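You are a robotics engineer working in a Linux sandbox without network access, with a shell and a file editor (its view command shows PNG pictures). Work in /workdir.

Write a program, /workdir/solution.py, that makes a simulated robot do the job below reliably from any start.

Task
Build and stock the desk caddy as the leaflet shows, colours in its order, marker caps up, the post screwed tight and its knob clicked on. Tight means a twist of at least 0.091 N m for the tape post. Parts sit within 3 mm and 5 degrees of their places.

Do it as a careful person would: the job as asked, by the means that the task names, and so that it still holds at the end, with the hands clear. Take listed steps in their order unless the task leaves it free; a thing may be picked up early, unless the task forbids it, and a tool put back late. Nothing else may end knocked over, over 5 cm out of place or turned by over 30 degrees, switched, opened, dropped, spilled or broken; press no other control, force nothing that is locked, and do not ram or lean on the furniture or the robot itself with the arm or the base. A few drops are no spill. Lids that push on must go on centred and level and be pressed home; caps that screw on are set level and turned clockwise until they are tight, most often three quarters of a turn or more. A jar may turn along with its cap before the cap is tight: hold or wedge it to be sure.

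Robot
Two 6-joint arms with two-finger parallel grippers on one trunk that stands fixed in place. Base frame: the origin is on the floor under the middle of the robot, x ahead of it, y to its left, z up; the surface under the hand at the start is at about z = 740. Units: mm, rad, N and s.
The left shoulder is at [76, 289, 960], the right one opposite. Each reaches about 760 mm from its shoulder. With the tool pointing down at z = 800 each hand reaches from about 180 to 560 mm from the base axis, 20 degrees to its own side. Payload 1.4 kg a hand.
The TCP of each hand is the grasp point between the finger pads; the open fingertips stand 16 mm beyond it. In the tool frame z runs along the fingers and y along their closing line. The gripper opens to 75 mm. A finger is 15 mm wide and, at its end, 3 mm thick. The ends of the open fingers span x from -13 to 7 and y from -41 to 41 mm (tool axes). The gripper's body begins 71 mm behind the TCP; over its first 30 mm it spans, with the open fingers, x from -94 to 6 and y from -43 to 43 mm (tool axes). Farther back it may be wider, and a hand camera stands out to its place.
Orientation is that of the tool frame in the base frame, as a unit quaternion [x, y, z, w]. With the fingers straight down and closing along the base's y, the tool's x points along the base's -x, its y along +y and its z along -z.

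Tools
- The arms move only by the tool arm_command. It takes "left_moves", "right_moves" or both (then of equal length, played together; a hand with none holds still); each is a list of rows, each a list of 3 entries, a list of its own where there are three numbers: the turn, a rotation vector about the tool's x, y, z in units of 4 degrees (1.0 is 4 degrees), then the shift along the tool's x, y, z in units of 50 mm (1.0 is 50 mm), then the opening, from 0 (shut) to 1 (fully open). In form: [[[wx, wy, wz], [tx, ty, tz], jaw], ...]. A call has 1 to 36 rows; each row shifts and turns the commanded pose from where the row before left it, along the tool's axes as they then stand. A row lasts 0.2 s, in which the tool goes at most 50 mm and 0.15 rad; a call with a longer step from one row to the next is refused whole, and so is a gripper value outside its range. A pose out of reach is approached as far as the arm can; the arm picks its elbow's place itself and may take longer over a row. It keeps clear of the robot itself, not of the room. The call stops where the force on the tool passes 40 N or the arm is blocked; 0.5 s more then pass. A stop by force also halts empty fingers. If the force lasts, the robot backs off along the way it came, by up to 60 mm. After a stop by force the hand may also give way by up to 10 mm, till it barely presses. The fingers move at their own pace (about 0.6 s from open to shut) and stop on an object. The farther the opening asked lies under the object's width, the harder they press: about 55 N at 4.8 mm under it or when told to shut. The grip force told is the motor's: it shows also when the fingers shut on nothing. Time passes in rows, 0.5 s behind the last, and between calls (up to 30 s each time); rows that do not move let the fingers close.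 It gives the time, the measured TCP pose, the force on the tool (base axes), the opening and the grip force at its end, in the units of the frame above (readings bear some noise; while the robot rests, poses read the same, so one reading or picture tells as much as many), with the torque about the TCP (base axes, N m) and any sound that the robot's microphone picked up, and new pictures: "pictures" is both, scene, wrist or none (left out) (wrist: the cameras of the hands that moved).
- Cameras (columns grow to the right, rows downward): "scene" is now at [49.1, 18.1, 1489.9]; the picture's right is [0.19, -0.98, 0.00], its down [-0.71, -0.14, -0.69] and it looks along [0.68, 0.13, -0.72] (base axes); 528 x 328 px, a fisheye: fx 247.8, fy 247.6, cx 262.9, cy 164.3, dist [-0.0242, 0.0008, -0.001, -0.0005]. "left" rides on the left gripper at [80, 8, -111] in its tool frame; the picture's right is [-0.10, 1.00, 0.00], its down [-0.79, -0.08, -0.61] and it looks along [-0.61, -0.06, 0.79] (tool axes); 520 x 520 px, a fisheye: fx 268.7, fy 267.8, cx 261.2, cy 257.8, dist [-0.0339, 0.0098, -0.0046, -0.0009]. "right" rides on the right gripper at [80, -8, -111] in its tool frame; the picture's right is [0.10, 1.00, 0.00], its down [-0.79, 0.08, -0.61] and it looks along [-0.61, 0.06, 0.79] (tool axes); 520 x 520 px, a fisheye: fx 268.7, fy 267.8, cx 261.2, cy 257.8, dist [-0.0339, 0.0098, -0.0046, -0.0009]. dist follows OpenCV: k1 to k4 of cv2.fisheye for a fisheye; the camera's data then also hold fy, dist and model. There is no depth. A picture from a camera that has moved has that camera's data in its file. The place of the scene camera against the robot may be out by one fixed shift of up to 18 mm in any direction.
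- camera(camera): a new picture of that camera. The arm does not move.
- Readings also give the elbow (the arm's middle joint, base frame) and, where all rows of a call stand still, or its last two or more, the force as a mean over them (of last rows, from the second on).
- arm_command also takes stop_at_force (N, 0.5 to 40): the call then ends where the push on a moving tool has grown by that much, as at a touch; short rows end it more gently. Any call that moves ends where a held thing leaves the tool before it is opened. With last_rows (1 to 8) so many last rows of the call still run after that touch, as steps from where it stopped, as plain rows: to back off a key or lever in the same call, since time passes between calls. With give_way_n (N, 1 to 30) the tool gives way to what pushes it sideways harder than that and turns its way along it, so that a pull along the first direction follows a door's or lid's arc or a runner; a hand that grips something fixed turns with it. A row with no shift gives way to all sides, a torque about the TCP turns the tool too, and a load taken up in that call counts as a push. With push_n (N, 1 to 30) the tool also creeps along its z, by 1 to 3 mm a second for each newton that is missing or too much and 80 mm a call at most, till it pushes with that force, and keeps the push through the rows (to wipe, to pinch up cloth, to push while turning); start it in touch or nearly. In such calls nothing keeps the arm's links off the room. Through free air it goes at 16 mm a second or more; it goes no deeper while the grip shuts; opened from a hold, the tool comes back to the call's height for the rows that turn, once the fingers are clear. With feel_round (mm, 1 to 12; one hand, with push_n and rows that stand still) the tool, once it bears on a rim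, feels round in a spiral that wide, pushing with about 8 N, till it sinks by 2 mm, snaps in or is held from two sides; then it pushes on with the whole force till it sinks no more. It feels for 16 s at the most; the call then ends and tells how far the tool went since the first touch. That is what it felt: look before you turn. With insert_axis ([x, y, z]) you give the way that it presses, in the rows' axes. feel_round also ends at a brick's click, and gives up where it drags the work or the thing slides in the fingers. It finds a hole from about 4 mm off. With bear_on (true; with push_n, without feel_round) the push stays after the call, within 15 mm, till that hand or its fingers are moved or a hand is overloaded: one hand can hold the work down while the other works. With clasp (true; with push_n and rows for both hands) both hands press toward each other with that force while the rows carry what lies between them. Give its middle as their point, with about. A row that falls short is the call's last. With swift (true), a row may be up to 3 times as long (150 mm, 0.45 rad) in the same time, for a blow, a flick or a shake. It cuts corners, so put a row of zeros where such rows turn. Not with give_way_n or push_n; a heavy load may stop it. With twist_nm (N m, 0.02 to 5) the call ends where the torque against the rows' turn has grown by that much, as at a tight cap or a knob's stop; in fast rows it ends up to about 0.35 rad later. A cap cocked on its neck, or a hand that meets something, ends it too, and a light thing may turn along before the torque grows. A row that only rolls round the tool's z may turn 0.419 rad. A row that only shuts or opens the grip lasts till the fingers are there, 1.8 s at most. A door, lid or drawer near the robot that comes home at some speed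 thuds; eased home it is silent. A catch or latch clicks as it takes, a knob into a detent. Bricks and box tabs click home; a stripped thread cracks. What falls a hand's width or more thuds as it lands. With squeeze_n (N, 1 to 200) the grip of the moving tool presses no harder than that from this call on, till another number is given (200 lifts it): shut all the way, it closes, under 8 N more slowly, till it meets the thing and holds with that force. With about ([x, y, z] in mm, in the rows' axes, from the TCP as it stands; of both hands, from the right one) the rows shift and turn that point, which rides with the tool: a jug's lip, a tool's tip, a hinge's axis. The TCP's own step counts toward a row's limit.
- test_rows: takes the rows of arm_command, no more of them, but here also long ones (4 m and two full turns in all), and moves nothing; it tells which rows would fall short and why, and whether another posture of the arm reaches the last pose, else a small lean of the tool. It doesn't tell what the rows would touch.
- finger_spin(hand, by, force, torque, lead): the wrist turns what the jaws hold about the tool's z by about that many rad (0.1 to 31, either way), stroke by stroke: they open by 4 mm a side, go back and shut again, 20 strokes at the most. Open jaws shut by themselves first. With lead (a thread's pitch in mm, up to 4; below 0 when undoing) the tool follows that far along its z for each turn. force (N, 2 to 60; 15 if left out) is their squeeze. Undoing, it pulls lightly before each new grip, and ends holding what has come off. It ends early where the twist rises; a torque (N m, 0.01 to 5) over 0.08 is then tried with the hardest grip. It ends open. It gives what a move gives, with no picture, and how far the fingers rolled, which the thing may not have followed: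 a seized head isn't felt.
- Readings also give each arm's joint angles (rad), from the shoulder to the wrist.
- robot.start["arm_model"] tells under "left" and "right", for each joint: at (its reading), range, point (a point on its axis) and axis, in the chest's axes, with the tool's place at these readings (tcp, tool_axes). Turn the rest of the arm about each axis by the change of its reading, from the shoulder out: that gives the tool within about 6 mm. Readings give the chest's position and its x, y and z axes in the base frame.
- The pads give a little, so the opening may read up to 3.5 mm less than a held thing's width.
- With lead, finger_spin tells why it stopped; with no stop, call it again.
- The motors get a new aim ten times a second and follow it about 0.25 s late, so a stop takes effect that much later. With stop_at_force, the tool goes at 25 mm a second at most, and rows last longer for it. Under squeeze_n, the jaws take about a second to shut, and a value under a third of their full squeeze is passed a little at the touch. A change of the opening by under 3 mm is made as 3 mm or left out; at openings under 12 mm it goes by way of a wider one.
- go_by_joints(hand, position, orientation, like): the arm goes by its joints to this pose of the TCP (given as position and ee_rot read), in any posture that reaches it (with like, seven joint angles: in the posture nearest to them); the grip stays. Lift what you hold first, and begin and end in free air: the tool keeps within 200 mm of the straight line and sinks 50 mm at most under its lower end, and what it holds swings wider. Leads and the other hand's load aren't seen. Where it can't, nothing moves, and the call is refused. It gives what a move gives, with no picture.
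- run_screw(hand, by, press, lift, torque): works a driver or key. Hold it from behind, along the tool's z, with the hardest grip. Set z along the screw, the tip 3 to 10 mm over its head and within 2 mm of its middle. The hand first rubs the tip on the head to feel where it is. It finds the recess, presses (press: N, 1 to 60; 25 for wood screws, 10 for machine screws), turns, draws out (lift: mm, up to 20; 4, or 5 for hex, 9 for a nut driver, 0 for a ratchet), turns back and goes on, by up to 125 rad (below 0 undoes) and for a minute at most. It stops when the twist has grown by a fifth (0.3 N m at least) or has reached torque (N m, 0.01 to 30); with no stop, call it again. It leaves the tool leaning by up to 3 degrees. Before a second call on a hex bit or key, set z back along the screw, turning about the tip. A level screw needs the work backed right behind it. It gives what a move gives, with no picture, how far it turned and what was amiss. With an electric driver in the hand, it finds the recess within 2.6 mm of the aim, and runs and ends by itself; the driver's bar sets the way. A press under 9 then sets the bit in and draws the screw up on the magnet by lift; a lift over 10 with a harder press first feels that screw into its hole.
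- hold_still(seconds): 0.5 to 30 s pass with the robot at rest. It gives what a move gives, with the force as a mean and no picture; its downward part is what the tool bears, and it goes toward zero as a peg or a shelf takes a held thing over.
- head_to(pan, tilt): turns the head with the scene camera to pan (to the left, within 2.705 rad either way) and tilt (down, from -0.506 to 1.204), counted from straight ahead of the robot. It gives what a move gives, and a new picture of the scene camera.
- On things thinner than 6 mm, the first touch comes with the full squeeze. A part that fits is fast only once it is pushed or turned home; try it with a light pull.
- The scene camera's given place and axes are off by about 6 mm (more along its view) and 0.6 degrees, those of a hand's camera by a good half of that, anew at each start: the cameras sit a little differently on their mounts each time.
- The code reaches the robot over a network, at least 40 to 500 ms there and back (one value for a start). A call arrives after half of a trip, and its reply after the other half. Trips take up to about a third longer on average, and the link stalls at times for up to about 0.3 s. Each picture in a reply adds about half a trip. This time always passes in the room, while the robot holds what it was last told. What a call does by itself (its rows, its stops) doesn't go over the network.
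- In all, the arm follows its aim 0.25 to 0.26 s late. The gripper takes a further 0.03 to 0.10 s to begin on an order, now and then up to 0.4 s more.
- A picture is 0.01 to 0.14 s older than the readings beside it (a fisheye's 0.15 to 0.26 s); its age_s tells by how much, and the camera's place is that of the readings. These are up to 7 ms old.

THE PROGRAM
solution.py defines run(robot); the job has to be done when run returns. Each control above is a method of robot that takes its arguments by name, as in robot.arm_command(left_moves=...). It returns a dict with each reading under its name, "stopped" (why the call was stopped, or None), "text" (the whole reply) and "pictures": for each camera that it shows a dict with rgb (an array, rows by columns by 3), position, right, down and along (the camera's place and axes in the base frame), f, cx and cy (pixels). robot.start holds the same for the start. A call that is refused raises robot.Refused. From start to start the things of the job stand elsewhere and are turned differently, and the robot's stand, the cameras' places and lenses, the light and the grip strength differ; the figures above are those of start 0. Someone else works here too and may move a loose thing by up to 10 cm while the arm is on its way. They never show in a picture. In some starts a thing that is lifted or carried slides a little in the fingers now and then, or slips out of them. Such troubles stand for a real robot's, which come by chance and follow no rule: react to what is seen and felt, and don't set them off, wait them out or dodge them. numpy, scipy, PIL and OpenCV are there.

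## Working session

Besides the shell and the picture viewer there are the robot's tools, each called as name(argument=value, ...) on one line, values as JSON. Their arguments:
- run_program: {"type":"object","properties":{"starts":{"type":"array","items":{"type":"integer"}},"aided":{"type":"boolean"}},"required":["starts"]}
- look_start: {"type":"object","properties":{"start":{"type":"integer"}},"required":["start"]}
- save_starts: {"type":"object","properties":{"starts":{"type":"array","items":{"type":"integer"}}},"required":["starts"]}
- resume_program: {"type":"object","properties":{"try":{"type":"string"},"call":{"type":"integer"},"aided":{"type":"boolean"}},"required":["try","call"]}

Start 0 reads:
clock: 0.0
left_position: [322.7, 84.8, 957.8]
left_ee_rot: [0.002, 1.0, -0.007, 0.002]
left_force: [0.7, 0.1, 0.3]
left_wrist_torque: [0.01, -0.03, 0.02]
left_gripper_width: 75.0
left_grip_force: 0.1
left_joint angles: [0.607, 0.387, 0.0, 1.447, 1.295, 1.56, 0.606]
left_elbow: [158.0, 232.0, 1204.1]
right_position: [284.2, -174.6, 988.7]
right_ee_rot: [-0.001, 1.0, 0.004, -0.001]
right_force: [0.2, -0.8, 0.2]
right_wrist_torque: [0.05, -0.01, 0.02]
right_gripper_width: 75.0
right_grip_force: 0.0
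right_joint angles: [0.433, 0.089, 0.0, 1.698, 1.353, 1.562, 0.431]
right_elbow: [99.1, -281.8, 1223.0]
chest position: [0.0, 0.1, 960.1]
chest axes: [[1.0, 0.0, 0.0], [0.0, 1.0, 0.0], [0.0, 0.0, 1.0]]
head pan, tilt: [0.188, 0.808]
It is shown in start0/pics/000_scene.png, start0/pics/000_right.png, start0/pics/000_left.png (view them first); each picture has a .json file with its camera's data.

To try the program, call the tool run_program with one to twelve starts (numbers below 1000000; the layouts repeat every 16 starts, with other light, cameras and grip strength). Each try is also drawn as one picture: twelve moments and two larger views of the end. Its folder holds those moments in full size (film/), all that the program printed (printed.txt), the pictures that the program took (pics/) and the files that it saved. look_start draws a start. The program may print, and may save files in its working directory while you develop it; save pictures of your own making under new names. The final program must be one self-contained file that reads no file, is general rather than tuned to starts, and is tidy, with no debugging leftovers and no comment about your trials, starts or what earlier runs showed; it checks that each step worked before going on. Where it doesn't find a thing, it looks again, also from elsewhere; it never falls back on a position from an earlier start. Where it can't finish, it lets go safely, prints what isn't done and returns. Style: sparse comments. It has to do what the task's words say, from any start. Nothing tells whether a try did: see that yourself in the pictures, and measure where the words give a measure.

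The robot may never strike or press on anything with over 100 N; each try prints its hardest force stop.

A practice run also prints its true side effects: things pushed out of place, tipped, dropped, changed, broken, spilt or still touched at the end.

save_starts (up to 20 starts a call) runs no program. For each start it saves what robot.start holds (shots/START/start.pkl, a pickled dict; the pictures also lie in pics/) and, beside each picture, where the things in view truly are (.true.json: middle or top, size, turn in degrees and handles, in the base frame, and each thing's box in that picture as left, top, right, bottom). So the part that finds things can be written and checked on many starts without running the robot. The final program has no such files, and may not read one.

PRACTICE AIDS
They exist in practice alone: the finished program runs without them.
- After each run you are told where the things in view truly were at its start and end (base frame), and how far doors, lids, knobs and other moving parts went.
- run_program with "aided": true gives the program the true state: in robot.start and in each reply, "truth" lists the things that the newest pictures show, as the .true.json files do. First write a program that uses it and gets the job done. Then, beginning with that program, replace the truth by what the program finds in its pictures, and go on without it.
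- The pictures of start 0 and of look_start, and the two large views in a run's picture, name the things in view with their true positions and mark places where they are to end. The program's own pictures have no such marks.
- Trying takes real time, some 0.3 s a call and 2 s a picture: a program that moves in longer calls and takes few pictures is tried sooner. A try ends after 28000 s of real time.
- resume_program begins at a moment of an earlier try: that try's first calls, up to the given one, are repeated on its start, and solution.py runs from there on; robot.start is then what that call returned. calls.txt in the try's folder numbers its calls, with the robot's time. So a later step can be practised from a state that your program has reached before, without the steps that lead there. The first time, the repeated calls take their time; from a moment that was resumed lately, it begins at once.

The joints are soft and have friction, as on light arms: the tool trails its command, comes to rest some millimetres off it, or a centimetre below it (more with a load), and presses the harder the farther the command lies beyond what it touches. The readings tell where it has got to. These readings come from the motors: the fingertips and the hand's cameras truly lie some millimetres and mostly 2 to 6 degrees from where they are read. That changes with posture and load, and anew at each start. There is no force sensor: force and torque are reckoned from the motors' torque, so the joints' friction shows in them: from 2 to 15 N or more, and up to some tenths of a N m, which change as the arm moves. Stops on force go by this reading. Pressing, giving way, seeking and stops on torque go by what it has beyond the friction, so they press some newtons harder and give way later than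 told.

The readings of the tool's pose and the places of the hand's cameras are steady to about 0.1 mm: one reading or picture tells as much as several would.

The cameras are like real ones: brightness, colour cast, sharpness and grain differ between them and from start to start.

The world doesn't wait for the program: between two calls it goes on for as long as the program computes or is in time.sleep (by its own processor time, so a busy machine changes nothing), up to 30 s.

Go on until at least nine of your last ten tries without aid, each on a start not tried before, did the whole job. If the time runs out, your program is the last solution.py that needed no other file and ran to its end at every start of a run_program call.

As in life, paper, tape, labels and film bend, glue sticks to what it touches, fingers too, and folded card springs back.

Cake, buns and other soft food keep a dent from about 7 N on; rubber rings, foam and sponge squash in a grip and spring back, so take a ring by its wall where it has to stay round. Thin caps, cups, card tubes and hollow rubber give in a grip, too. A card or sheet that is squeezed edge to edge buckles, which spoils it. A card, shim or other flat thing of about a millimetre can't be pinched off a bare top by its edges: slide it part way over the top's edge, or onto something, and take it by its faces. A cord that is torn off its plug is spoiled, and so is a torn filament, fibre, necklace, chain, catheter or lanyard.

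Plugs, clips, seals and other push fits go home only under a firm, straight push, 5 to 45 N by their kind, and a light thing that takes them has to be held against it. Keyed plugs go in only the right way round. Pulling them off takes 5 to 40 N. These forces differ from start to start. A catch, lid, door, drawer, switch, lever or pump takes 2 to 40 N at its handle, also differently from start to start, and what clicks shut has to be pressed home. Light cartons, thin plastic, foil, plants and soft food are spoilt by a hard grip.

```bash
cd /workdir; ls -laR . | head -50; cat start0/pics/*.json; nproc; free -g; python3 -c "import cv2, scipy, numpy, sys; print(cv2.__version__, scipy.__version__, numpy.__version__, sys.version)"; pip list 2>/dev/null
```

```text
.:
total 16
drwxr-xr-x  4 agent agent 4096 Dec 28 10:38 .
drwxr-xr-x 22 root  root  4096 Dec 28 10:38 ..
drwxr-xr-x  2 agent agent 4096 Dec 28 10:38 pics
drwxr-xr-x  3 agent agent 4096 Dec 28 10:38 start0

./pics:
total 8
drwxr-xr-x 2 agent agent 4096 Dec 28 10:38 .
drwxr-xr-x 4 agent agent 4096 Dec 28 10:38 ..

./start0:
total 12
drwxr-xr-x 3 agent agent 4096 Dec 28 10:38 .
drwxr-xr-x 4 agent agent 4096 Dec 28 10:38 ..
drwxr-xr-x 2 agent agent 4096 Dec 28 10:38 pics

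./start0/pics:
total 1036
drwxr-xr-x 2 agent agent   4096 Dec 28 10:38 .
drwxr-xr-x 3 agent agent   4096 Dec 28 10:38 ..
-rw-r--r-- 1 agent agent    272 Jan  1  1970 000_left.json
-rw-r--r-- 1 agent agent 410838 Jan  1  1970 000_left.png
-rw-r--r-- 1 agent agent    275 Jan  1  1970 000_right.json
-rw-r--r-- 1 agent agent 358350 Jan  1  1970 000_right.png
-rw-r--r-- 1 agent agent    270 Jan  1  1970 000_scene.json
-rw-r--r-- 1 agent agent 264589 Jan  1  1970 000_scene.png
{"position": [241.3, 92.7, 1067.8], "right": [0.0992, 0.995, -0.0151], "down": [0.7857, -0.0691, 0.6147], "along": [0.6106, -0.0728, -0.7886], "f": 268.7, "cx": 261.2, "cy": 257.8, "fy": 267.8, "dist": [-0.0339, 0.0098, -0.0046, -0.0009], "model": "fisheye", "age_s": 0.2}{"position": [204.2, -184.2, 1099.6], "right": [-0.1002, 0.9949, 0.0075], "down": [0.7887, 0.0749, 0.6102], "along": [0.6066, 0.0671, -0.7922], "f": 268.7, "cx": 261.2, "cy": 257.8, "fy": 267.8, "dist": [-0.0339, 0.0098, -0.0046, -0.0009], "model": "fisheye", "age_s": 0.185}{"position": [49.1, 18.1, 1489.9], "right": [0.1869, -0.9824, 0.0], "down": [-0.7101, -0.1351, -0.691], "along": [0.6789, 0.1292, -0.7228], "f": 247.8, "cx": 262.9, "cy": 164.3, "fy": 247.6, "dist": [-0.0242, 0.0008, -0.001, -0.0005], "model": "fisheye", "age_s": 0.177}2
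               total        used        free      shared  buff/cache   available
Mem:               3           0           3           0           0           3
Swap:              0           0           0
4.12.0 1.16.1 2.3.5 3.13.15 (main, Aug  5 2026, 12:25:43) [GCC 15.3.0]
```

View /workdir/start0/pics/000_scene.png

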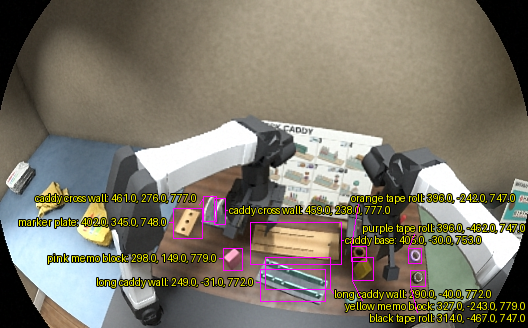

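View /workdir/start0/pics/000_right.png

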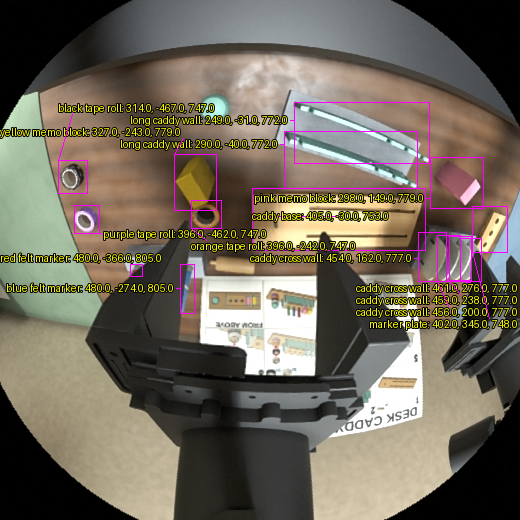

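View /workdir/start0/pics/000_left.png

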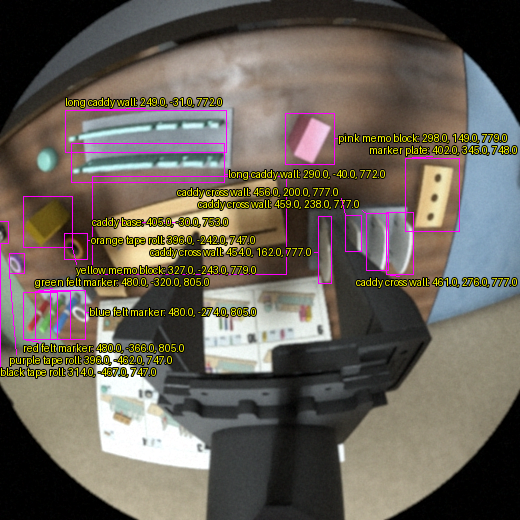

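save_starts(starts=[0,1,2,3,4,5,6,7,8,9,10,11,12,13,14,15])

```text
shots/0: start.pkl, pics/000_scene.true.json, pics/000_right.true.json, pics/000_left.true.json
shots/1: start.pkl, pics/000_scene.true.json, pics/000_right.true.json, pics/000_left.true.json
shots/2: start.pkl, pics/000_scene.true.json, pics/000_right.true.json, pics/000_left.true.json
shots/3: start.pkl, pics/000_scene.true.json, pics/000_right.true.json, pics/000_left.true.json
shots/4: start.pkl, pics/000_scene.true.json, pics/000_right.true.json, pics/000_left.true.json
shots/5: start.pkl, pics/000_scene.true.json, pics/000_right.true.json, pics/000_left.true.json
shots/6: start.pkl, pics/000_scene.true.json, pics/000_right.true.json, pics/000_left.true.json
shots/7: start.pkl, pics/000_scene.true.json, pics/000_right.true.json, pics/000_left.true.json
shots/8: start.pkl, pics/000_scene.true.json, pics/000_right.true.json, pics/000_left.true.json
shots/9: start.pkl, pics/000_scene.true.json, pics/000_right.true.json, pics/000_left.true.json
shots/10: start.pkl, pics/000_scene.true.json, pics/000_right.true.json, pics/000_left.true.json
shots/11: start.pkl, pics/000_scene.true.json, pics/000_right.true.json, pics/000_left.true.json
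shots/12: start.pkl, pics/000_scene.true.json, pics/000_right.true.json, pics/000_left.true.json
shots/13: start.pkl, pics/000_scene.true.json, pics/000_right.true.json, pics/000_left.true.json
shots/14: start.pkl, pics/000_scene.true.json, pics/000_right.true.json, pics/000_left.true.json
shots/15: start.pkl, pics/000_scene.true.json, pics/000_right.true.json, pics/000_left.true.json
```

```bash
cd /workdir; ls -la shots/0 shots/0/pics; cat shots/0/pics/000_left.true.json; echo; python3 -c "
import pickle, pprint
s=pickle.load(open('shots/0/start.pkl','rb'))
for k,v in s.items():
    if k!='pictures': print(k, ':', v)
print({k:{kk:(vv if kk!='rgb' else vv.shape) for kk,vv in v.items()} for k,v in s['pictures'].items()})
"
```

```text
shots/0:
total 2112
drwxr-xr-x  3 agent agent    4096 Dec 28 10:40 .
drwxr-xr-x 18 agent agent    4096 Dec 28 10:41 ..
drwxr-xr-x  2 agent agent    4096 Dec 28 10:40 pics
-rw-r--r--  1 agent agent 2146994 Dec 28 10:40 start.pkl

shots/0/pics:
total 1024
drwxr-xr-x 2 agent agent   4096 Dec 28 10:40 .
drwxr-xr-x 3 agent agent   4096 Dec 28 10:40 ..
-rw-r--r-- 1 agent agent    272 Jan  1  1970 000_left.json
-rw-r--r-- 1 agent agent 402737 Jan  1  1970 000_left.png
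-rw-r--r-- 1 agent agent   2802 Jan  1  1970 000_left.true.json
-rw-r--r-- 1 agent agent    275 Jan  1  1970 000_right.json
-rw-r--r-- 1 agent agent 347003 Jan  1  1970 000_right.png
-rw-r--r-- 1 agent agent   2788 Jan  1  1970 000_right.true.json
-rw-r--r-- 1 agent agent    270 Jan  1  1970 000_scene.json
-rw-r--r-- 1 agent agent 261476 Jan  1  1970 000_scene.png
-rw-r--r-- 1 agent agent   2676 Jan  1  1970 000_scene.true.json
{"time_s": 0.0, "things": [{"name": "caddy base", "centre": [405.0, -30.0, 753.0], "size": [282.0, 96.0, 26.0], "yaw": -88.0, "tilt": 0, "foot_top_z": [740.0, 766.0], "box": [92, 176, 286, 274]}, {"name": "long caddy wall", "centre": [249.0, -31.0, 772.0], "size": [187.0, 5.0, 57.0], "yaw": -103.0, "tilt": 0, "foot_top_z": [744.0, 801.0], "box": [65, 110, 226, 152]}, {"name": "long caddy wall", "centre": [290.0, -40.0, 772.0], "size": [187.0, 5.0, 57.0], "yaw": -103.0, "tilt": 0, "foot_top_z": [744.0, 801.0], "box": [71, 143, 224, 182]}, {"name": "caddy cross wall", "centre": [461.0, 276.0, 777.0], "size": [78.0, 5.0, 66.0], "yaw": -4.0, "tilt": 0, "foot_top_z": [744.0, 810.0], "box": [386, 212, 413, 274]}, {"name": "caddy cross wall", "centre": [459.0, 238.0, 777.0], "size": [78.0, 5.0, 66.0], "yaw": -4.0, "tilt": 0, "foot_top_z": [744.0, 810.0], "box": [366, 213, 388, 270]}, {"name": "caddy cross wall", "centre": [456.0, 200.0, 777.0], "size": [78.0, 5.0, 66.0], "yaw": -4.0, "tilt": 0, "foot_top_z": [744.0, 810.0], "box": [345, 215, 361, 251]}, {"name": "caddy cross wall", "centre": [454.0, 162.0, 777.0], "size": [78.0, 5.0, 66.0], "yaw": -4.0, "tilt": 0, "foot_top_z": [744.0, 810.0], "box": [318, 216, 331, 283]}, {"name": "marker plate", "centre": [402.0, 345.0, 748.0], "size": [99.0, 55.0, 16.0], "yaw": 175.0, "tilt": 0, "foot_top_z": [740.0,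 756.0], "box": [405, 158, 459, 231]}, {"name": "red felt marker", "centre": [480.0, -366.0, 805.0], "size": [14.0, 14.0, 123.0], "yaw": -90.0, "tilt": 0, "foot_top_z": [744.0, 867.0], "box": [23, 292, 57, 339]}, {"name": "blue felt marker", "centre": [480.0, -274.0, 805.0], "size": [14.0, 14.0, 123.0], "yaw": -90.0, "tilt": 0, "foot_top_z": [744.0, 867.0], "box": [50, 290, 85, 339]}, {"name": "green felt marker", "centre": [480.0, -320.0, 805.0], "size": [14.0, 14.0, 123.0], "yaw": -90.0, "tilt": 0, "foot_top_z": [744.0, 867.0], "box": [35, 291, 70, 339]}, {"name": "yellow memo block", "centre": [327.0, -243.0, 779.0], "size": [21.0, 42.0, 78.0], "yaw": 116.0, "tilt": 0, "foot_top_z": [740.0, 818.0], "box": [23, 196, 72, 247]}, {"name": "pink memo block", "centre": [298.0, 149.0, 779.0], "size": [21.0, 42.0, 78.0], "yaw": -121.0, "tilt": 0, "foot_top_z": [740.0, 818.0], "box": [285, 113, 334, 164]}, {"name": "purple tape roll", "centre": [396.0, -462.0, 747.0], "size": [42.0, 42.0, 15.0], "yaw": 147.0, "tilt": 0, "foot_top_z": [740.0, 755.0], "box": [9, 253, 24, 273]}, {"name": "orange tape roll", "centre": [396.0, -242.0, 747.0], "size": [42.0, 42.0, 15.0], "yaw": -128.0, "tilt": 0, "foot_top_z": [740.0, 755.0], "box": [64, 233, 87, 259]}, {"name": "black tape roll", "centre": [314.0, -467.0, 747.0], "size": [42.0, 42.0, 15.0], "yaw": 156.0, "tilt": 0, "foot_top_z": [740.0, 755.0], "box": [-9, 221, 8, 243]}]}
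stopped : None
text : clock: 0.0
left_position: [322.7, 84.8, 957.8]
left_ee_rot: [0.002, 1.0, -0.007, 0.002]
left_force: [0.7, 0.1, 0.3]
left_wrist_torque: [0.01, -0.03, 0.02]
left_gripper_width: 75.0
left_grip_force: 0.1
left_joint angles: [0.607, 0.387, 0.0, 1.447, 1.295, 1.56, 0.606]
left_elbow: [158.0, 232.0, 1204.1]
right_position: [284.2, -174.6, 988.7]
right_ee_rot: [-0.001, 1.0, 0.004, -0.001]
right_force: [0.2, -0.8, 0.2]
right_wrist_torque: [0.05, -0.01, 0.02]
right_gripper_width: 75.0
right_grip_force: 0.0
right_joint angles: [0.433, 0.089, 0.0, 1.698, 1.353, 1.562, 0.431]
right_elbow: [99.1, -281.8, 1223.0]
chest position: [0.0, 0.1, 960.1]
chest axes: [[1.0, 0.0, 0.0], [0.0, 1.0, 0.0], [0.0, 0.0, 1.0]]
head pan, tilt: [0.188, 0.808]
clock : 0.0
left_position : [322.7, 84.8, 957.8]
left_ee_rot : [0.002, 1.0, -0.007, 0.002]
left_force : [0.7, 0.1, 0.3]
left_wrist_torque : [0.01, -0.03, 0.02]
left_gripper_width : 75.0
left_grip_force : 0.1
left_joint angles : [0.607, 0.387, 0.0, 1.447, 1.295, 1.56, 0.606]
left_elbow : [158.0, 232.0, 1204.1]
right_position : [284.2, -174.6, 988.7]
right_ee_rot : [-0.001, 1.0, 0.004, -0.001]
right_force : [0.2, -0.8, 0.2]
right_wrist_torque : [0.05, -0.01, 0.02]
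right_gripper_width : 75.0
right_grip_force : 0.0
right_joint angles : [0.433, 0.089, 0.0, 1.698, 1.353, 1.562, 0.431]
right_elbow : [99.1, -281.8, 1223.0]
chest position : [0.0, 0.1, 960.1]
chest axes : [[1.0, 0.0, 0.0], [0.0, 1.0, 0.0], [0.0, 0.0, 1.0]]
head pan, tilt : [0.188, 0.808]
arm_model : {'left': {'at': [0.60807, 0.38799, 0.0, 1.44705, 1.29573, 1.56102, 0.60528], 'range': [[-2.58309, 3.01942], [-1.53589, 2.05949], [0.0, 0.0], [0.03491, 3.05433], [-1.53589, 1.53589], [0.03491, 3.10669], [-2.05949, 2.05949]], 'point': [[60.0, 300.0, -40.9], [76.4, 288.6, 0.0], [76.4, 288.6, 0.0], [158.4, 231.5, 244.4], [365.3, 87.4, 238.3], [398.4, 64.4, 164.8], [366.1, 86.5, 129.0]], 'axis': [[0.0, 0.0, -1.0], [0.5713, 0.8208, 0.0], [0.0, 0.0, 0.0], [0.5713, 0.8208, 0.0], [0.5713, 0.8208, 0.0], [0.8207, -0.5712, 0.0109], [-0.0033, 0.0142, 0.9999]], 'slides': [False, False, False, False, False, False, False], 'tcp': [322.6, 84.8, -2.1], 'tool_axes': [[-1.0, 0.0028, -0.0034], [0.0028, 0.9999, -0.0142], [0.0033, -0.0142, -0.9999]]}, 'right': {'at': [0.43354, 0.08919, 0.0, 1.69821, 1.35211, 1.56294, 0.43145], 'range': [[-2.58309, 3.01942], [-1.53589, 2.05949], [0.0, 0.0], [0.03491, 3.05433], [-1.53589, 1.53589], [0.03491, 3.10669], [-2.05949, 2.05949]], 'point': [[60.0, -300.0, -40.9], [78.1, -291.6, 0.0], [78.1, -291.6, 0.0], [99.5, -281.7, 263.0], [328.3, -175.8, 268.9], [364.3, -159.1, 195.0], [328.4, -175.4, 159.6]], 'axis': [[0.0, 0.0, 1.0], [-0.4201, 0.9075, 0.0], [0.0, 0.0, 0.0], [-0.4201, 0.9075, 0.0], [-0.4201, 0.9075, 0.0], [-0.9075, -0.4201, -0.0021], [-0.0015, 0.0081, -1.0]], 'slides': [False, False, False, False, False, False, False], 'tcp': [284.2, -174.5, 28.7], 'tool_axes': [[-1.0, -0.0022, 0.0014], [-0.0021, 1.0, 0.0081], [-0.0015, 0.0081, -1.0]]}}
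{'scene': {'position': array([  49.1,   18.1, 1489.9]), 'right': array([ 0.1869, -0.9824,  0.    ]), 'down': array([-0.7101, -0.1351, -0.691 ]), 'along': array([ 0.6789,  0.1292, -0.7228]), 'f': 247.8, 'cx': 262.9, 'cy': 164.3, 'fy': 247.6, 'dist': array([-0.0242,  0.0008, -0.001 , -0.0005]), 'model': 'fisheye', 'age_s': 0.177, 'rgb': (328, 528, 3)}, 'right': {'position': array([ 204.2, -184.2, 1099.6]), 'right': array([-0.1002,  0.9949,  0.0075]), 'down': array([0.7887, 0.0749, 0.6102]), 'along': array([ 0.6066,  0.0671, -0.7922]), 'f': 268.7, 'cx': 261.2, 'cy': 257.8, 'fy': 267.8, 'dist': array([-0.0339,  0.0098, -0.0046, -0.0009]), 'model': 'fisheye', 'age_s': 0.185, 'rgb': (520, 520, 3)}, 'left': {'position': array([ 241.3,   92.7, 1067.8]), 'right': array([ 0.0992,  0.995 , -0.0151]), 'down': array([ 0.7857, -0.0691,  0.6147]), 'along': array([ 0.6106, -0.0728, -0.7886]), 'f': 268.7, 'cx': 261.2, 'cy': 257.8, 'fy': 267.8, 'dist': array([-0.0339,  0.0098, -0.0046, -0.0009]), 'model': 'fisheye', 'age_s': 0.2, 'rgb': (520, 520, 3)}}
```

```bash
cd /workdir; mkdir -p tmp; python3 -c "
import json,glob
for s in range(16):
    d={}
    for c in ['scene','left','right']:
        for t in json.load(open(f'shots/{s}/pics/000_{c}.true.json'))['things']:
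            d[(t['name'],tuple(t['centre']))]=t
    print('--- start',s)
    for k in sorted(d):
        t=d[k]
        print('  ',t['name'],t['centre'],t['size'],t['yaw'],t['foot_top_z'], {k:v for k,v in t.items() if k not in ('name','centre','size','yaw','foot_top_z','box','tilt')} or '')
" > tmp/truth.txt; head -150 tmp/truth.txt
python3 -c "
from PIL import Image
im=Image.new('RGB',(528*3,328*3))
for s in range(9):
    im.paste(Image.open(f'shots/{s}/pics/000_scene.png'),((s%3)*528,(s//3)*328))
im.save('tmp/a.png')
"
```

```text
--- start 0
   black tape roll [314.0, -467.0, 747.0] [42.0, 42.0, 15.0] 156.0 [740.0, 755.0] 
   blue felt marker [480.0, -274.0, 805.0] [14.0, 14.0, 123.0] -90.0 [744.0, 867.0] 
   caddy base [405.0, -30.0, 753.0] [282.0, 96.0, 26.0] -88.0 [740.0, 766.0] 
   caddy cross wall [454.0, 162.0, 777.0] [78.0, 5.0, 66.0] -4.0 [744.0, 810.0] 
   caddy cross wall [456.0, 200.0, 777.0] [78.0, 5.0, 66.0] -4.0 [744.0, 810.0] 
   caddy cross wall [459.0, 238.0, 777.0] [78.0, 5.0, 66.0] -4.0 [744.0, 810.0] 
   caddy cross wall [461.0, 276.0, 777.0] [78.0, 5.0, 66.0] -4.0 [744.0, 810.0] 
   green felt marker [480.0, -320.0, 805.0] [14.0, 14.0, 123.0] -90.0 [744.0, 867.0] 
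   long caddy wall [249.0, -31.0, 772.0] [187.0, 5.0, 57.0] -103.0 [744.0, 801.0] 
   long caddy wall [290.0, -40.0, 772.0] [187.0, 5.0, 57.0] -103.0 [744.0, 801.0] 
   marker plate [402.0, 345.0, 748.0] [99.0, 55.0, 16.0] 175.0 [740.0, 756.0] 
   orange tape roll [396.0, -242.0, 747.0] [42.0, 42.0, 15.0] -128.0 [740.0, 755.0] 
   pink memo block [298.0, 149.0, 779.0] [21.0, 42.0, 78.0] -121.0 [740.0, 818.0] 
   purple tape roll [396.0, -462.0, 747.0] [42.0, 42.0, 15.0] 147.0 [740.0, 755.0] 
   red felt marker [480.0, -366.0, 805.0] [14.0, 14.0, 123.0] -90.0 [744.0, 867.0] 
   yellow memo block [327.0, -243.0, 779.0] [21.0, 42.0, 78.0] 116.0 [740.0, 818.0] 
--- start 1
   black tape roll [410.0, -351.0, 747.0] [42.0, 42.0, 15.0] -91.0 [740.0, 755.0] 
   blue felt marker [569.0, -241.0, 805.0] [14.0, 14.0, 123.0] -83.0 [744.0, 867.0] 
   caddy base [481.0, 1.0, 753.0] [282.0, 96.0, 26.0] -80.0 [740.0, 766.0] 
   caddy cross wall [560.0, 224.0, 777.0] [78.0, 5.0, 66.0] -3.0 [744.0, 810.0] 
   caddy cross wall [562.0, 261.0, 777.0] [78.0, 5.0, 66.0] -3.0 [744.0, 810.0] 
   caddy cross wall [564.0, 299.0, 777.0] [78.0, 5.0, 66.0] -3.0 [744.0, 810.0] 
   caddy cross wall [566.0, 337.0, 777.0] [78.0, 5.0, 66.0] -3.0 [744.0, 810.0] 
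   green felt marker [574.0, -287.0, 805.0] [14.0, 14.0, 123.0] -83.0 [744.0, 867.0] 
   long caddy wall [297.0, -19.0, 772.0] [187.0, 5.0, 57.0] -94.0 [744.0, 801.0] 
   long caddy wall [339.0, -22.0, 772.0] [187.0, 5.0, 57.0] -94.0 [744.0, 801.0] 
   marker plate [412.0, 301.0, 748.0] [99.0, 55.0, 16.0] -134.0 [740.0, 756.0] 
   orange tape roll [372.0, -419.0, 747.0] [42.0, 42.0, 15.0] 98.0 [740.0, 755.0] 
   pink memo block [533.0, 424.0, 779.0] [21.0, 42.0, 78.0] -16.0 [740.0, 818.0] 
   purple tape roll [317.0, -311.0, 747.0] [42.0, 42.0, 15.0] 131.0 [740.0, 755.0] 
   red felt marker [580.0, -332.0, 805.0] [14.0, 14.0, 123.0] -83.0 [744.0, 867.0] 
   yellow memo block [359.0, 166.0, 779.0] [21.0, 42.0, 78.0] 26.0 [740.0, 818.0] 
--- start 2
   black tape roll [300.0, -515.0, 747.0] [42.0, 42.0, 15.0] -139.0 [740.0, 755.0] 
   blue felt marker [443.0, -336.0, 805.0] [14.0, 14.0, 123.0] -93.0 [744.0, 867.0] 
   caddy base [425.0, -135.0, 753.0] [282.0, 96.0, 26.0] -87.0 [740.0, 766.0] 
   caddy cross wall [438.0, 117.0, 777.0] [78.0, 5.0, 66.0] -2.0 [744.0, 810.0] 
   caddy cross wall [439.0, 155.0, 777.0] [78.0, 5.0, 66.0] -2.0 [744.0, 810.0] 
   caddy cross wall [441.0, 193.0, 777.0] [78.0, 5.0, 66.0] -2.0 [744.0, 810.0] 
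   caddy cross wall [443.0, 231.0, 777.0] [78.0, 5.0, 66.0] -2.0 [744.0, 810.0] 
   green felt marker [440.0, -382.0, 805.0] [14.0, 14.0, 123.0] -93.0 [744.0, 867.0] 
   long caddy wall [258.0, -142.0, 772.0] [187.0, 5.0, 57.0] -106.0 [744.0, 801.0] 
   long caddy wall [299.0, -154.0, 772.0] [187.0, 5.0, 57.0] -106.0 [744.0, 801.0] 
   marker plate [264.0, 151.0, 748.0] [99.0, 55.0, 16.0] 106.0 [740.0, 756.0] 
   orange tape roll [281.0, -314.0, 747.0] [42.0, 42.0, 15.0] 179.0 [740.0, 755.0] 
   pink memo block [536.0, 304.0, 779.0] [21.0, 42.0, 78.0] 8.0 [740.0, 818.0] 
   purple tape roll [210.0, -386.0, 747.0] [42.0, 42.0, 15.0] -43.0 [740.0, 755.0] 
   red felt marker [438.0, -428.0, 805.0] [14.0, 14.0, 123.0] -93.0 [744.0, 867.0] 
   yellow memo block [268.0, 318.0, 779.0] [21.0, 42.0, 78.0] 156.0 [740.0, 818.0] 
--- start 3
   black tape roll [545.0, -336.0, 747.0] [42.0, 42.0, 15.0] -42.0 [740.0, 755.0] 
   blue felt marker [563.0, -116.0, 805.0] [14.0, 14.0, 123.0] -93.0 [744.0, 867.0] 
   caddy base [529.0, 76.0, 753.0] [282.0, 96.0, 26.0] -104.0 [740.0, 766.0] 
   caddy cross wall [493.0, 395.0, 777.0] [78.0, 5.0, 66.0] 7.0 [744.0, 810.0] 
   caddy cross wall [498.0, 357.0, 777.0] [78.0, 5.0, 66.0] 7.0 [744.0, 810.0] 
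   caddy cross wall [503.0, 319.0, 777.0] [78.0, 5.0, 66.0] 7.0 [744.0, 810.0] 
   caddy cross wall [507.0, 281.0, 777.0] [78.0, 5.0, 66.0] 7.0 [744.0, 810.0] 
   green felt marker [561.0, -162.0, 805.0] [14.0, 14.0, 123.0] -93.0 [744.0, 867.0] 
   long caddy wall [336.0, 41.0, 772.0] [187.0, 5.0, 57.0] -72.0 [744.0, 801.0] 
   long caddy wall [376.0, 54.0, 772.0] [187.0, 5.0, 57.0] -72.0 [744.0, 801.0] 
   marker plate [375.0, 381.0, 748.0] [99.0, 55.0, 16.0] -77.0 [740.0, 756.0] 
   orange tape roll [379.0, -117.0, 747.0] [42.0, 42.0, 15.0] 34.0 [740.0, 755.0] 
   pink memo block [390.0, 278.0, 779.0] [21.0, 42.0, 78.0] -154.0 [740.0, 818.0] 
   purple tape roll [476.0, -136.0, 747.0] [42.0, 42.0, 15.0] 105.0 [740.0, 755.0] 
   red felt marker [558.0, -208.0, 805.0] [14.0, 14.0, 123.0] -93.0 [744.0, 867.0] 
   yellow memo block [542.0, 464.0, 779.0] [21.0, 42.0, 78.0] 6.0 [740.0, 818.0] 
--- start 4
   black tape roll [275.0, -138.0, 747.0] [42.0, 42.0, 15.0] -120.0 [740.0, 755.0] 
   blue felt marker [511.0, -170.0, 805.0] [14.0, 14.0, 123.0] -97.0 [744.0, 867.0] 
   caddy base [473.0, 23.0, 753.0] [282.0, 96.0, 26.0] -76.0 [740.0, 766.0] 
   caddy cross wall [499.0, 388.0, 777.0] [78.0, 5.0, 66.0] 4.0 [744.0, 810.0] 
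   caddy cross wall [502.0, 351.0, 777.0] [78.0, 5.0, 66.0] 4.0 [744.0, 810.0] 
   caddy cross wall [504.0, 313.0, 777.0] [78.0, 5.0, 66.0] 4.0 [744.0, 810.0] 
   caddy cross wall [507.0, 275.0, 777.0] [78.0, 5.0, 66.0] 4.0 [744.0, 810.0] 
   green felt marker [505.0, -216.0, 805.0] [14.0, 14.0, 123.0] -97.0 [744.0, 867.0] 
   long caddy wall [305.0, 50.0, 772.0] [187.0, 5.0, 57.0] -84.0 [744.0, 801.0] 
   long caddy wall [346.0, 55.0, 772.0] [187.0, 5.0, 57.0] -84.0 [744.0, 801.0] 
   marker plate [329.0, 331.0, 748.0] [99.0, 55.0, 16.0] -155.0 [740.0, 756.0] 
   orange tape roll [375.0, -244.0, 747.0] [42.0, 42.0, 15.0] -53.0 [740.0, 755.0] 
   pink memo block [323.0, 202.0, 779.0] [21.0, 42.0, 78.0] 88.0 [740.0, 818.0] 
   purple tape roll [725.0, -216.0, 747.0] [42.0, 42.0, 15.0] 99.0 [740.0, 755.0] 
   red felt marker [499.0, -262.0, 805.0] [14.0, 14.0, 123.0] -97.0 [744.0, 867.0] 
   yellow memo block [600.0, 333.0, 779.0] [21.0, 42.0, 78.0] 58.0 [740.0, 818.0] 
--- start 5
   black tape roll [315.0, -243.0, 747.0] [42.0, 42.0, 15.0] -81.0 [740.0, 755.0] 
   blue felt marker [432.0, -161.0, 805.0] [14.0, 14.0, 123.0] -103.0 [744.0, 867.0] 
   caddy base [487.0, 33.0, 753.0] [282.0, 96.0, 26.0] -83.0 [740.0, 766.0] 
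   caddy cross wall [560.0, 366.0, 777.0] [78.0, 5.0, 66.0] 10.0 [744.0, 810.0] 
   caddy cross wall [566.0, 328.0, 777.0] [78.0, 5.0, 66.0] 10.0 [744.0, 810.0] 
   caddy cross wall [573.0, 291.0, 777.0] [78.0, 5.0, 66.0] 10.0 [744.0, 810.0] 
   caddy cross wall [579.0, 254.0, 777.0] [78.0, 5.0, 66.0] 10.0 [744.0, 810.0] 
   green felt marker [422.0, -206.0, 805.0] [14.0, 14.0, 123.0] -103.0 [744.0, 867.0] 
   long caddy wall [317.0, 101.0, 772.0] [187.0, 5.0, 57.0] -96.0 [744.0, 801.0] 
   long caddy wall [359.0, 96.0, 772.0] [187.0, 5.0, 57.0] -96.0 [744.0, 801.0] 
   marker plate [389.0, 292.0, 748.0] [99.0, 55.0, 16.0] 51.0 [740.0, 756.0] 
   orange tape roll [590.0, -306.0, 747.0] [42.0, 42.0, 15.0] 111.0 [740.0, 755.0] 
   pink memo block [323.0, 394.0, 779.0] [21.0, 42.0, 78.0] 65.0 [740.0, 818.0] 
   purple tape roll [397.0, -329.0, 747.0] [42.0, 42.0, 15.0] 179.0 [740.0, 755.0] 
   red felt marker [411.0, -251.0, 805.0] [14.0, 14.0, 123.0] -103.0 [744.0, 867.0] 
   yellow memo block [298.0, 263.0, 779.0] [21.0, 42.0, 78.0] 20.0 [740.0, 818.0] 
--- start 6
   black tape roll [656.0, -209.0, 747.0] [42.0, 42.0, 15.0] -94.0 [740.0, 755.0] 
   blue felt marker [530.0, -124.0, 805.0] [14.0, 14.0, 123.0] -90.0 [744.0, 867.0] 
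   caddy base [485.0, 99.0, 753.0] [282.0, 96.0, 26.0] -83.0 [740.0, 766.0] 
   caddy cross wall [414.0, 409.0, 777.0] [78.0, 5.0, 66.0] 27.0 [744.0, 810.0] 
   caddy cross wall [431.0, 375.0, 777.0] [78.0, 5.0, 66.0] 27.0 [744.0, 810.0] 
   caddy cross wall [448.0, 341.0, 777.0] [78.0, 5.0, 66.0] 27.0 [744.0, 810.0] 
   caddy cross wall [466.0, 307.0, 777.0] [78.0, 5.0, 66.0] 27.0 [744.0, 810.0] 
   green felt marker [530.0, -170.0, 805.0] [14.0, 14.0, 123.0] -90.0 [744.0, 867.0] 
   long caddy wall [290.0, 134.0, 772.0] [187.0, 5.0, 57.0] -79.0 [744.0, 801.0] 
   long caddy wall [331.0, 142.0, 772.0] [187.0, 5.0, 57.0] -79.0 [744.0, 801.0] 
   marker plate [290.0, 461.0, 748.0] [99.0, 55.0, 16.0] -31.0 [740.0, 756.0] 
   orange tape roll [281.0, -94.0, 747.0] [42.0, 42.0, 15.0] 48.0 [740.0, 755.0] 
   pink memo block [636.0, 432.0, 779.0] [21.0, 42.0, 78.0] -93.0 [740.0, 818.0] 
   purple tape roll [354.0, -86.0, 747.0] [42.0, 42.0, 15.0] 179.0 [740.0, 755.0] 
   red felt marker [530.0, -216.0, 805.0] [14.0, 14.0, 123.0] -90.0 [744.0, 867.0] 
   yellow memo block [310.0, 306.0, 779.0] [21.0, 42.0, 78.0] -141.0 [740.0, 818.0] 
--- start 7
   black tape roll [355.0, -293.0, 747.0] [42.0, 42.0, 15.0] 63.0 [740.0, 755.0] 
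   blue felt marker [532.0, -277.0, 805.0] [14.0, 14.0, 123.0] -78.0 [744.0, 867.0] 
   caddy base [544.0, -81.0, 753.0] [282.0, 96.0, 26.0] -87.0 [740.0, 766.0] 
   caddy cross wall [544.0, 152.0, 777.0] [78.0, 5.0, 66.0] -3.0 [744.0, 810.0] 
   caddy cross wall [545.0, 190.0, 777.0] [78.0, 5.0, 66.0] -3.0 [744.0, 810.0] 
   caddy cross wall [547.0, 228.0, 777.0] [78.0, 5.0, 66.0] -3.0 [744.0, 810.0] 
   caddy cross wall [549.0, 266.0, 777.0] [78.0, 5.0, 66.0] -3.0 [744.0, 810.0] 
   green felt marker [542.0, -322.0, 805.0] [14.0, 14.0, 123.0] -78.0 [744.0, 867.0] 
   long caddy wall [367.0, 44.0, 772.0] [187.0, 5.0, 57.0] -98.0 [744.0, 801.0] 
   long caddy wall [409.0, 38.0, 772.0] [187.0, 5.0, 57.0] -98.0 [744.0, 801.0] 
   marker plate [647.0, 325.0, 748.0] [99.0, 55.0, 16.0] 90.0 [740.0, 756.0] 
   orange tape roll [426.0, -176.0, 747.0] [42.0, 42.0, 15.0] -135.0 [740.0, 755.0] 
   pink memo block [305.0, 233.0, 779.0] [21.0, 42.0, 78.0] -168.0 [740.0, 818.0] 
   purple tape roll [313.0, -372.0, 747.0] [42.0, 42.0, 15.0] 59.0 [740.0, 755.0] 
   red felt marker [551.0, -367.0, 805.0] [14.0, 14.0, 123.0] -78.0 [744.0, 867.0] 
   yellow memo block [455.0, 193.0, 779.0] [21.0, 42.0, 78.0] 136.0 [740.0, 818.0] 
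--- start 8
   black tape roll [420.0, -396.0, 747.0] [42.0, 42.0, 15.0] -134.0 [740.0, 755.0] 
   blue felt marker [406.0, -226.0, 805.0] [14.0, 14.0, 123.0] -61.0 [744.0, 867.0] 
   caddy base [421.0, -34.0, 753.0] [282.0, 96.0, 26.0] -95.0 [740.0, 766.0] 
   caddy cross wall [455.0, 223.0, 777.0] [78.0, 5.0, 66.0] 0.0 [744.0, 810.0] 
   caddy cross wall [455.0, 261.0, 777.0] [78.0, 5.0, 66.0] 0.0 [744.0, 810.0] 
   caddy cross wall [455.0, 299.0, 777.0] [78.0, 5.0, 66.0] 0.0 [744.0, 810.0] 
   caddy cross wall [455.0, 337.0, 777.0] [78.0, 5.0, 66.0] 0.0 [744.0, 810.0] 
   green felt marker [428.0, -266.0, 805.0] [14.0, 14.0, 123.0] -61.0 [744.0, 867.0] 
   long caddy wall [214.0, 20.0, 772.0] [187.0, 5.0, 57.0] -88.0 [744.0, 801.0] 
   long caddy wall [256.0, 22.0, 772.0] [187.0, 5.0, 57.0] -88.0 [744.0, 801.0] 
   marker plate [334.0, 339.0, 748.0] [99.0, 55.0, 16.0] -119.0 [740.0, 756.0] 
   orange tape roll [234.0, -218.0, 747.0] [42.0, 42.0, 15.0] 55.0 [740.0, 755.0] 
   pink memo block [326.0, 234.0, 779.0] [21.0, 42.0, 78.0] 129.0 [740.0, 818.0] 
```

View /workdir/tmp/a.png

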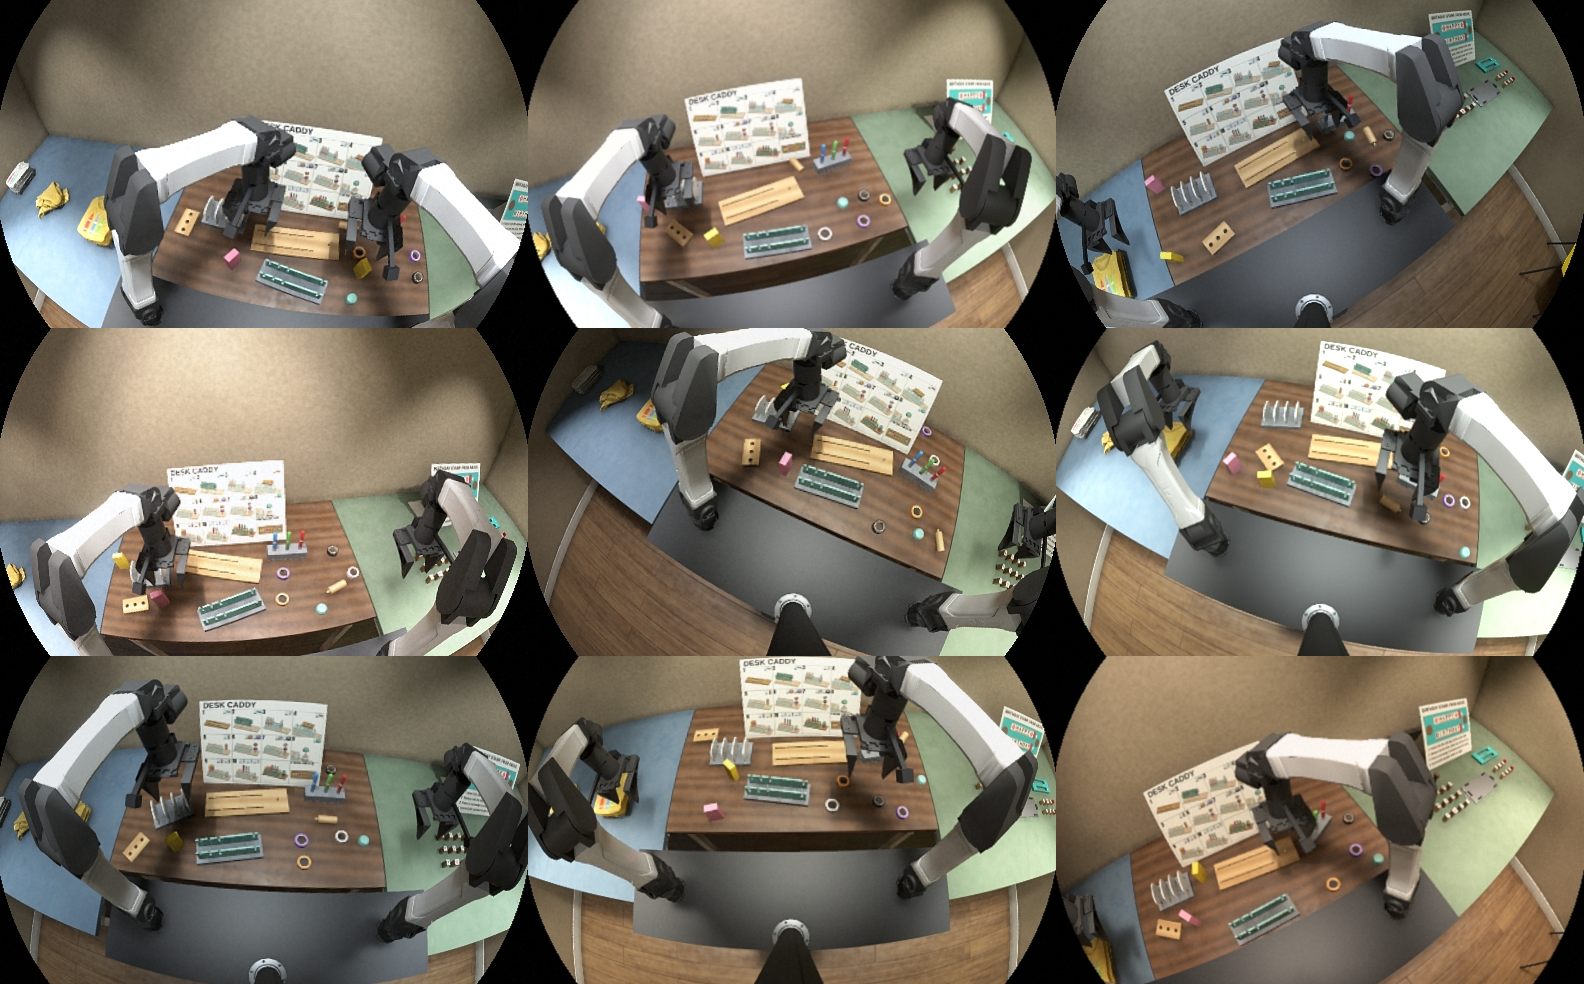

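```bash
cd /workdir; python3 -c "
import json,glob,pickle
for s in range(16):
    d={}
    for c in ['scene','left','right']:
        for t in json.load(open(f'shots/{s}/pics/000_{c}.true.json'))['things']:
            d[(t['name'],tuple(t['centre']))]=t
    st=pickle.load(open(f'shots/{s}/start.pkl','rb'))
    print(s, st['left_position'], st['right_position'], st['head pan, tilt'], st['chest position'], st['pictures']['scene']['position'], st['pictures']['scene']['f'], st['pictures']['left']['f'], st['pictures']['right']['f'], st['arm_model']['left']['point'][0])
    print('    ', '; '.join(f\"{k[0].replace('caddy ','').replace(' felt marker','M').replace(' tape roll','T').replace(' memo block','B')} {int(k[1][0])},{int(k[1][1])},{int(d[k]['yaw'])}\" for k in sorted(d)), d[sorted(d)[0]]['foot_top_z'])
" | tail -16
python3 -c "
from PIL import Image
im=Image.new('RGB',(528*3,328*3))
for s in range(9,16):
    im.paste(Image.open(f'shots/{s}/pics/000_scene.png'),((s%3)*528,(s//3-3)*328))
im.save('tmp/a.png')
"; grep -v '^---' tmp/truth.txt | sed 's/\[.*//' | sort | uniq -c
```

```text
8 [269.5, 457.3, 1004.0] [306.8, -133.7, 957.0] [-0.511, 0.951] [0.0, 0.1, 960.1] [  29.3  -42.3 1476.8] 247.8 268.7 268.7 [60.0, 300.0, -40.9]
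     blackT 420,-396,-134; blueM 406,-226,-61; base 421,-34,-95; cross wall 455,223,0; cross wall 455,261,0; cross wall 455,299,0; cross wall 455,337,0; greenM 428,-266,-61; long wall 214,20,-88; long wall 256,22,-88; marker plate 334,339,-119; orangeT 234,-218,55; pinkB 326,234,129; purpleT 300,-345,-26; redM 450,-307,-61; yellowB 462,153,74 [740.0, 755.0]
9 [337.0, 206.7, 958.0] [316.0, -107.2, 957.9] [-0.028, 1.141] [0.1, 0.0, 959.9] [  24.2   -1.9 1461.9] 247.8 268.7 268.7 [60.0, 300.0, -40.9]
     blackT 333,-105,96; blueM 513,-156,-101; base 493,114,-85; cross wall 554,414,15; cross wall 564,378,15; cross wall 573,341,15; cross wall 583,304,15; greenM 505,-201,-101; long wall 310,95,-108; long wall 350,82,-108; marker plate 351,409,-107; orangeT 298,-239,-26; pinkB 406,296,-2; purpleT 264,-151,111; redM 496,-246,-101; yellowB 280,234,56 [740.0, 755.0]
10 [301.7, 255.7, 1001.2] [289.2, -419.4, 955.5] [0.183, 1.201] [-0.0, -0.0, 959.8] [  17.5   11.7 1457.9] 247.8 268.7 268.7 [60.0, 300.0, -40.9]
     blackT 509,-352,114; blueM 425,-231,-90; base 437,44,84; cross wall 461,385,4; cross wall 464,347,4; cross wall 466,309,4; cross wall 469,271,4; greenM 425,-277,-90; long wall 268,89,-97; long wall 310,83,-97; marker plate 254,288,47; orangeT 328,-92,122; pinkB 295,414,-31; purpleT 341,-228,69; redM 426,-323,-90; yellowB 191,102,175 [740.0, 755.0]
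11 [333.6, 513.1, 957.1] [343.5, -194.9, 956.5] [-0.398, 0.77] [-0.1, -0.1, 959.7] [  45.5  -38.4 1493.7] 247.8 268.7 268.7 [60.0, 300.0, -40.9]
     blackT 320,-436,131; blueM 541,-290,-88; base 534,-22,-93; cross wall 563,207,-9; cross wall 569,245,-9; cross wall 575,283,-9; cross wall 581,320,-9; greenM 543,-336,-88; long wall 359,13,-100; long wall 400,5,-100; marker plate 413,336,-29; orangeT 315,-313,59; pinkB 301,333,121; purpleT 462,-374,-65; redM 544,-382,-88; yellowB 361,223,83 [740.0, 755.0]
12 [331.0, 212.9, 956.7] [296.4, -405.5, 954.5] [0.541, 1.201] [0.0, 0.1, 960.0] [   9.3   33.2 1457.9] 247.8 268.7 268.7 [60.0, 300.0, -40.9]
     blackT 428,-181,136; blueM 521,-107,-96; base 467,129,-99; cross wall 522,370,-27; cross wall 539,404,-27; cross wall 556,438,-27; cross wall 574,472,-27; greenM 517,-153,-96; long wall 297,164,-90; long wall 339,164,-90; marker plate 315,489,155; orangeT 319,-94,-61; pinkB 422,421,11; purpleT 330,-302,13; redM 512,-199,-96; yellowB 346,336,64 [740.0, 755.0]
13 [316.8, 108.6, 979.6] [355.9, -171.8, 956.9] [0.075, 0.719] [-0.1, 0.1, 960.1] [  55.9    7.6 1498.9] 247.8 268.7 268.7 [60.0, 300.0, -40.9]
     blackT 275,-279,70; blueM 491,-223,-84; base 470,-36,-95; cross wall 467,215,-20; cross wall 480,250,-20; cross wall 493,286,-20; cross wall 506,322,-20; greenM 496,-269,-84; long wall 311,0,-105; long wall 351,-11,-105; marker plate 304,196,120; orangeT 346,-177,179; pinkB 471,137,93; purpleT 435,-416,69; redM 500,-315,-84; yellowB 327,391,177 [740.0, 755.0]
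14 [355.2, 177.0, 958.0] [282.7, -435.3, 955.9] [0.384, 1.138] [0.1, 0.1, 960.0] [  19.4   26.5 1462.2] 247.8 268.7 268.7 [60.0, 300.0, -40.9]
     blackT 397,-118,152; blueM 513,-110,-101; base 464,97,-101; cross wall 449,323,-38; cross wall 473,353,-38; cross wall 496,382,-38; cross wall 519,412,-38; greenM 504,-155,-101; long wall 298,74,-85; long wall 340,77,-85; marker plate 329,405,-171; orangeT 413,-197,-175; pinkB 255,282,170; purpleT 345,-190,10; redM 496,-200,-101; yellowB 339,230,161 [740.0, 755.0]
15 [303.1, 140.8, 956.9] [314.7, -109.7, 957.1] [0.499, 1.194] [0.0, -0.0, 959.9] [  11.1   31.2 1458.3] 247.8 268.7 268.7 [60.0, 300.0, -40.9]
     blackT 361,-171,171; blueM 433,-143,-86; base 424,68,-87; cross wall 421,255,-9; cross wall 427,293,-9; cross wall 433,331,-9; cross wall 439,368,-9; greenM 436,-189,-86; long wall 244,157,-91; long wall 286,157,-91; marker plate 307,376,88; orangeT 214,-194,-89; pinkB 534,297,-103; purpleT 233,-322,-95; redM 439,-235,-86; yellowB 217,304,131 [740.0, 755.0]
     16    black tape roll 
     16    blue felt marker 
     16    caddy base 
     64    caddy cross wall 
     16    green felt marker 
     32    long caddy wall 
     16    marker plate 
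     16    orange tape roll 
     16    pink memo block 
     16    purple tape roll 
     16    red felt marker 
     16    yellow memo block 
```

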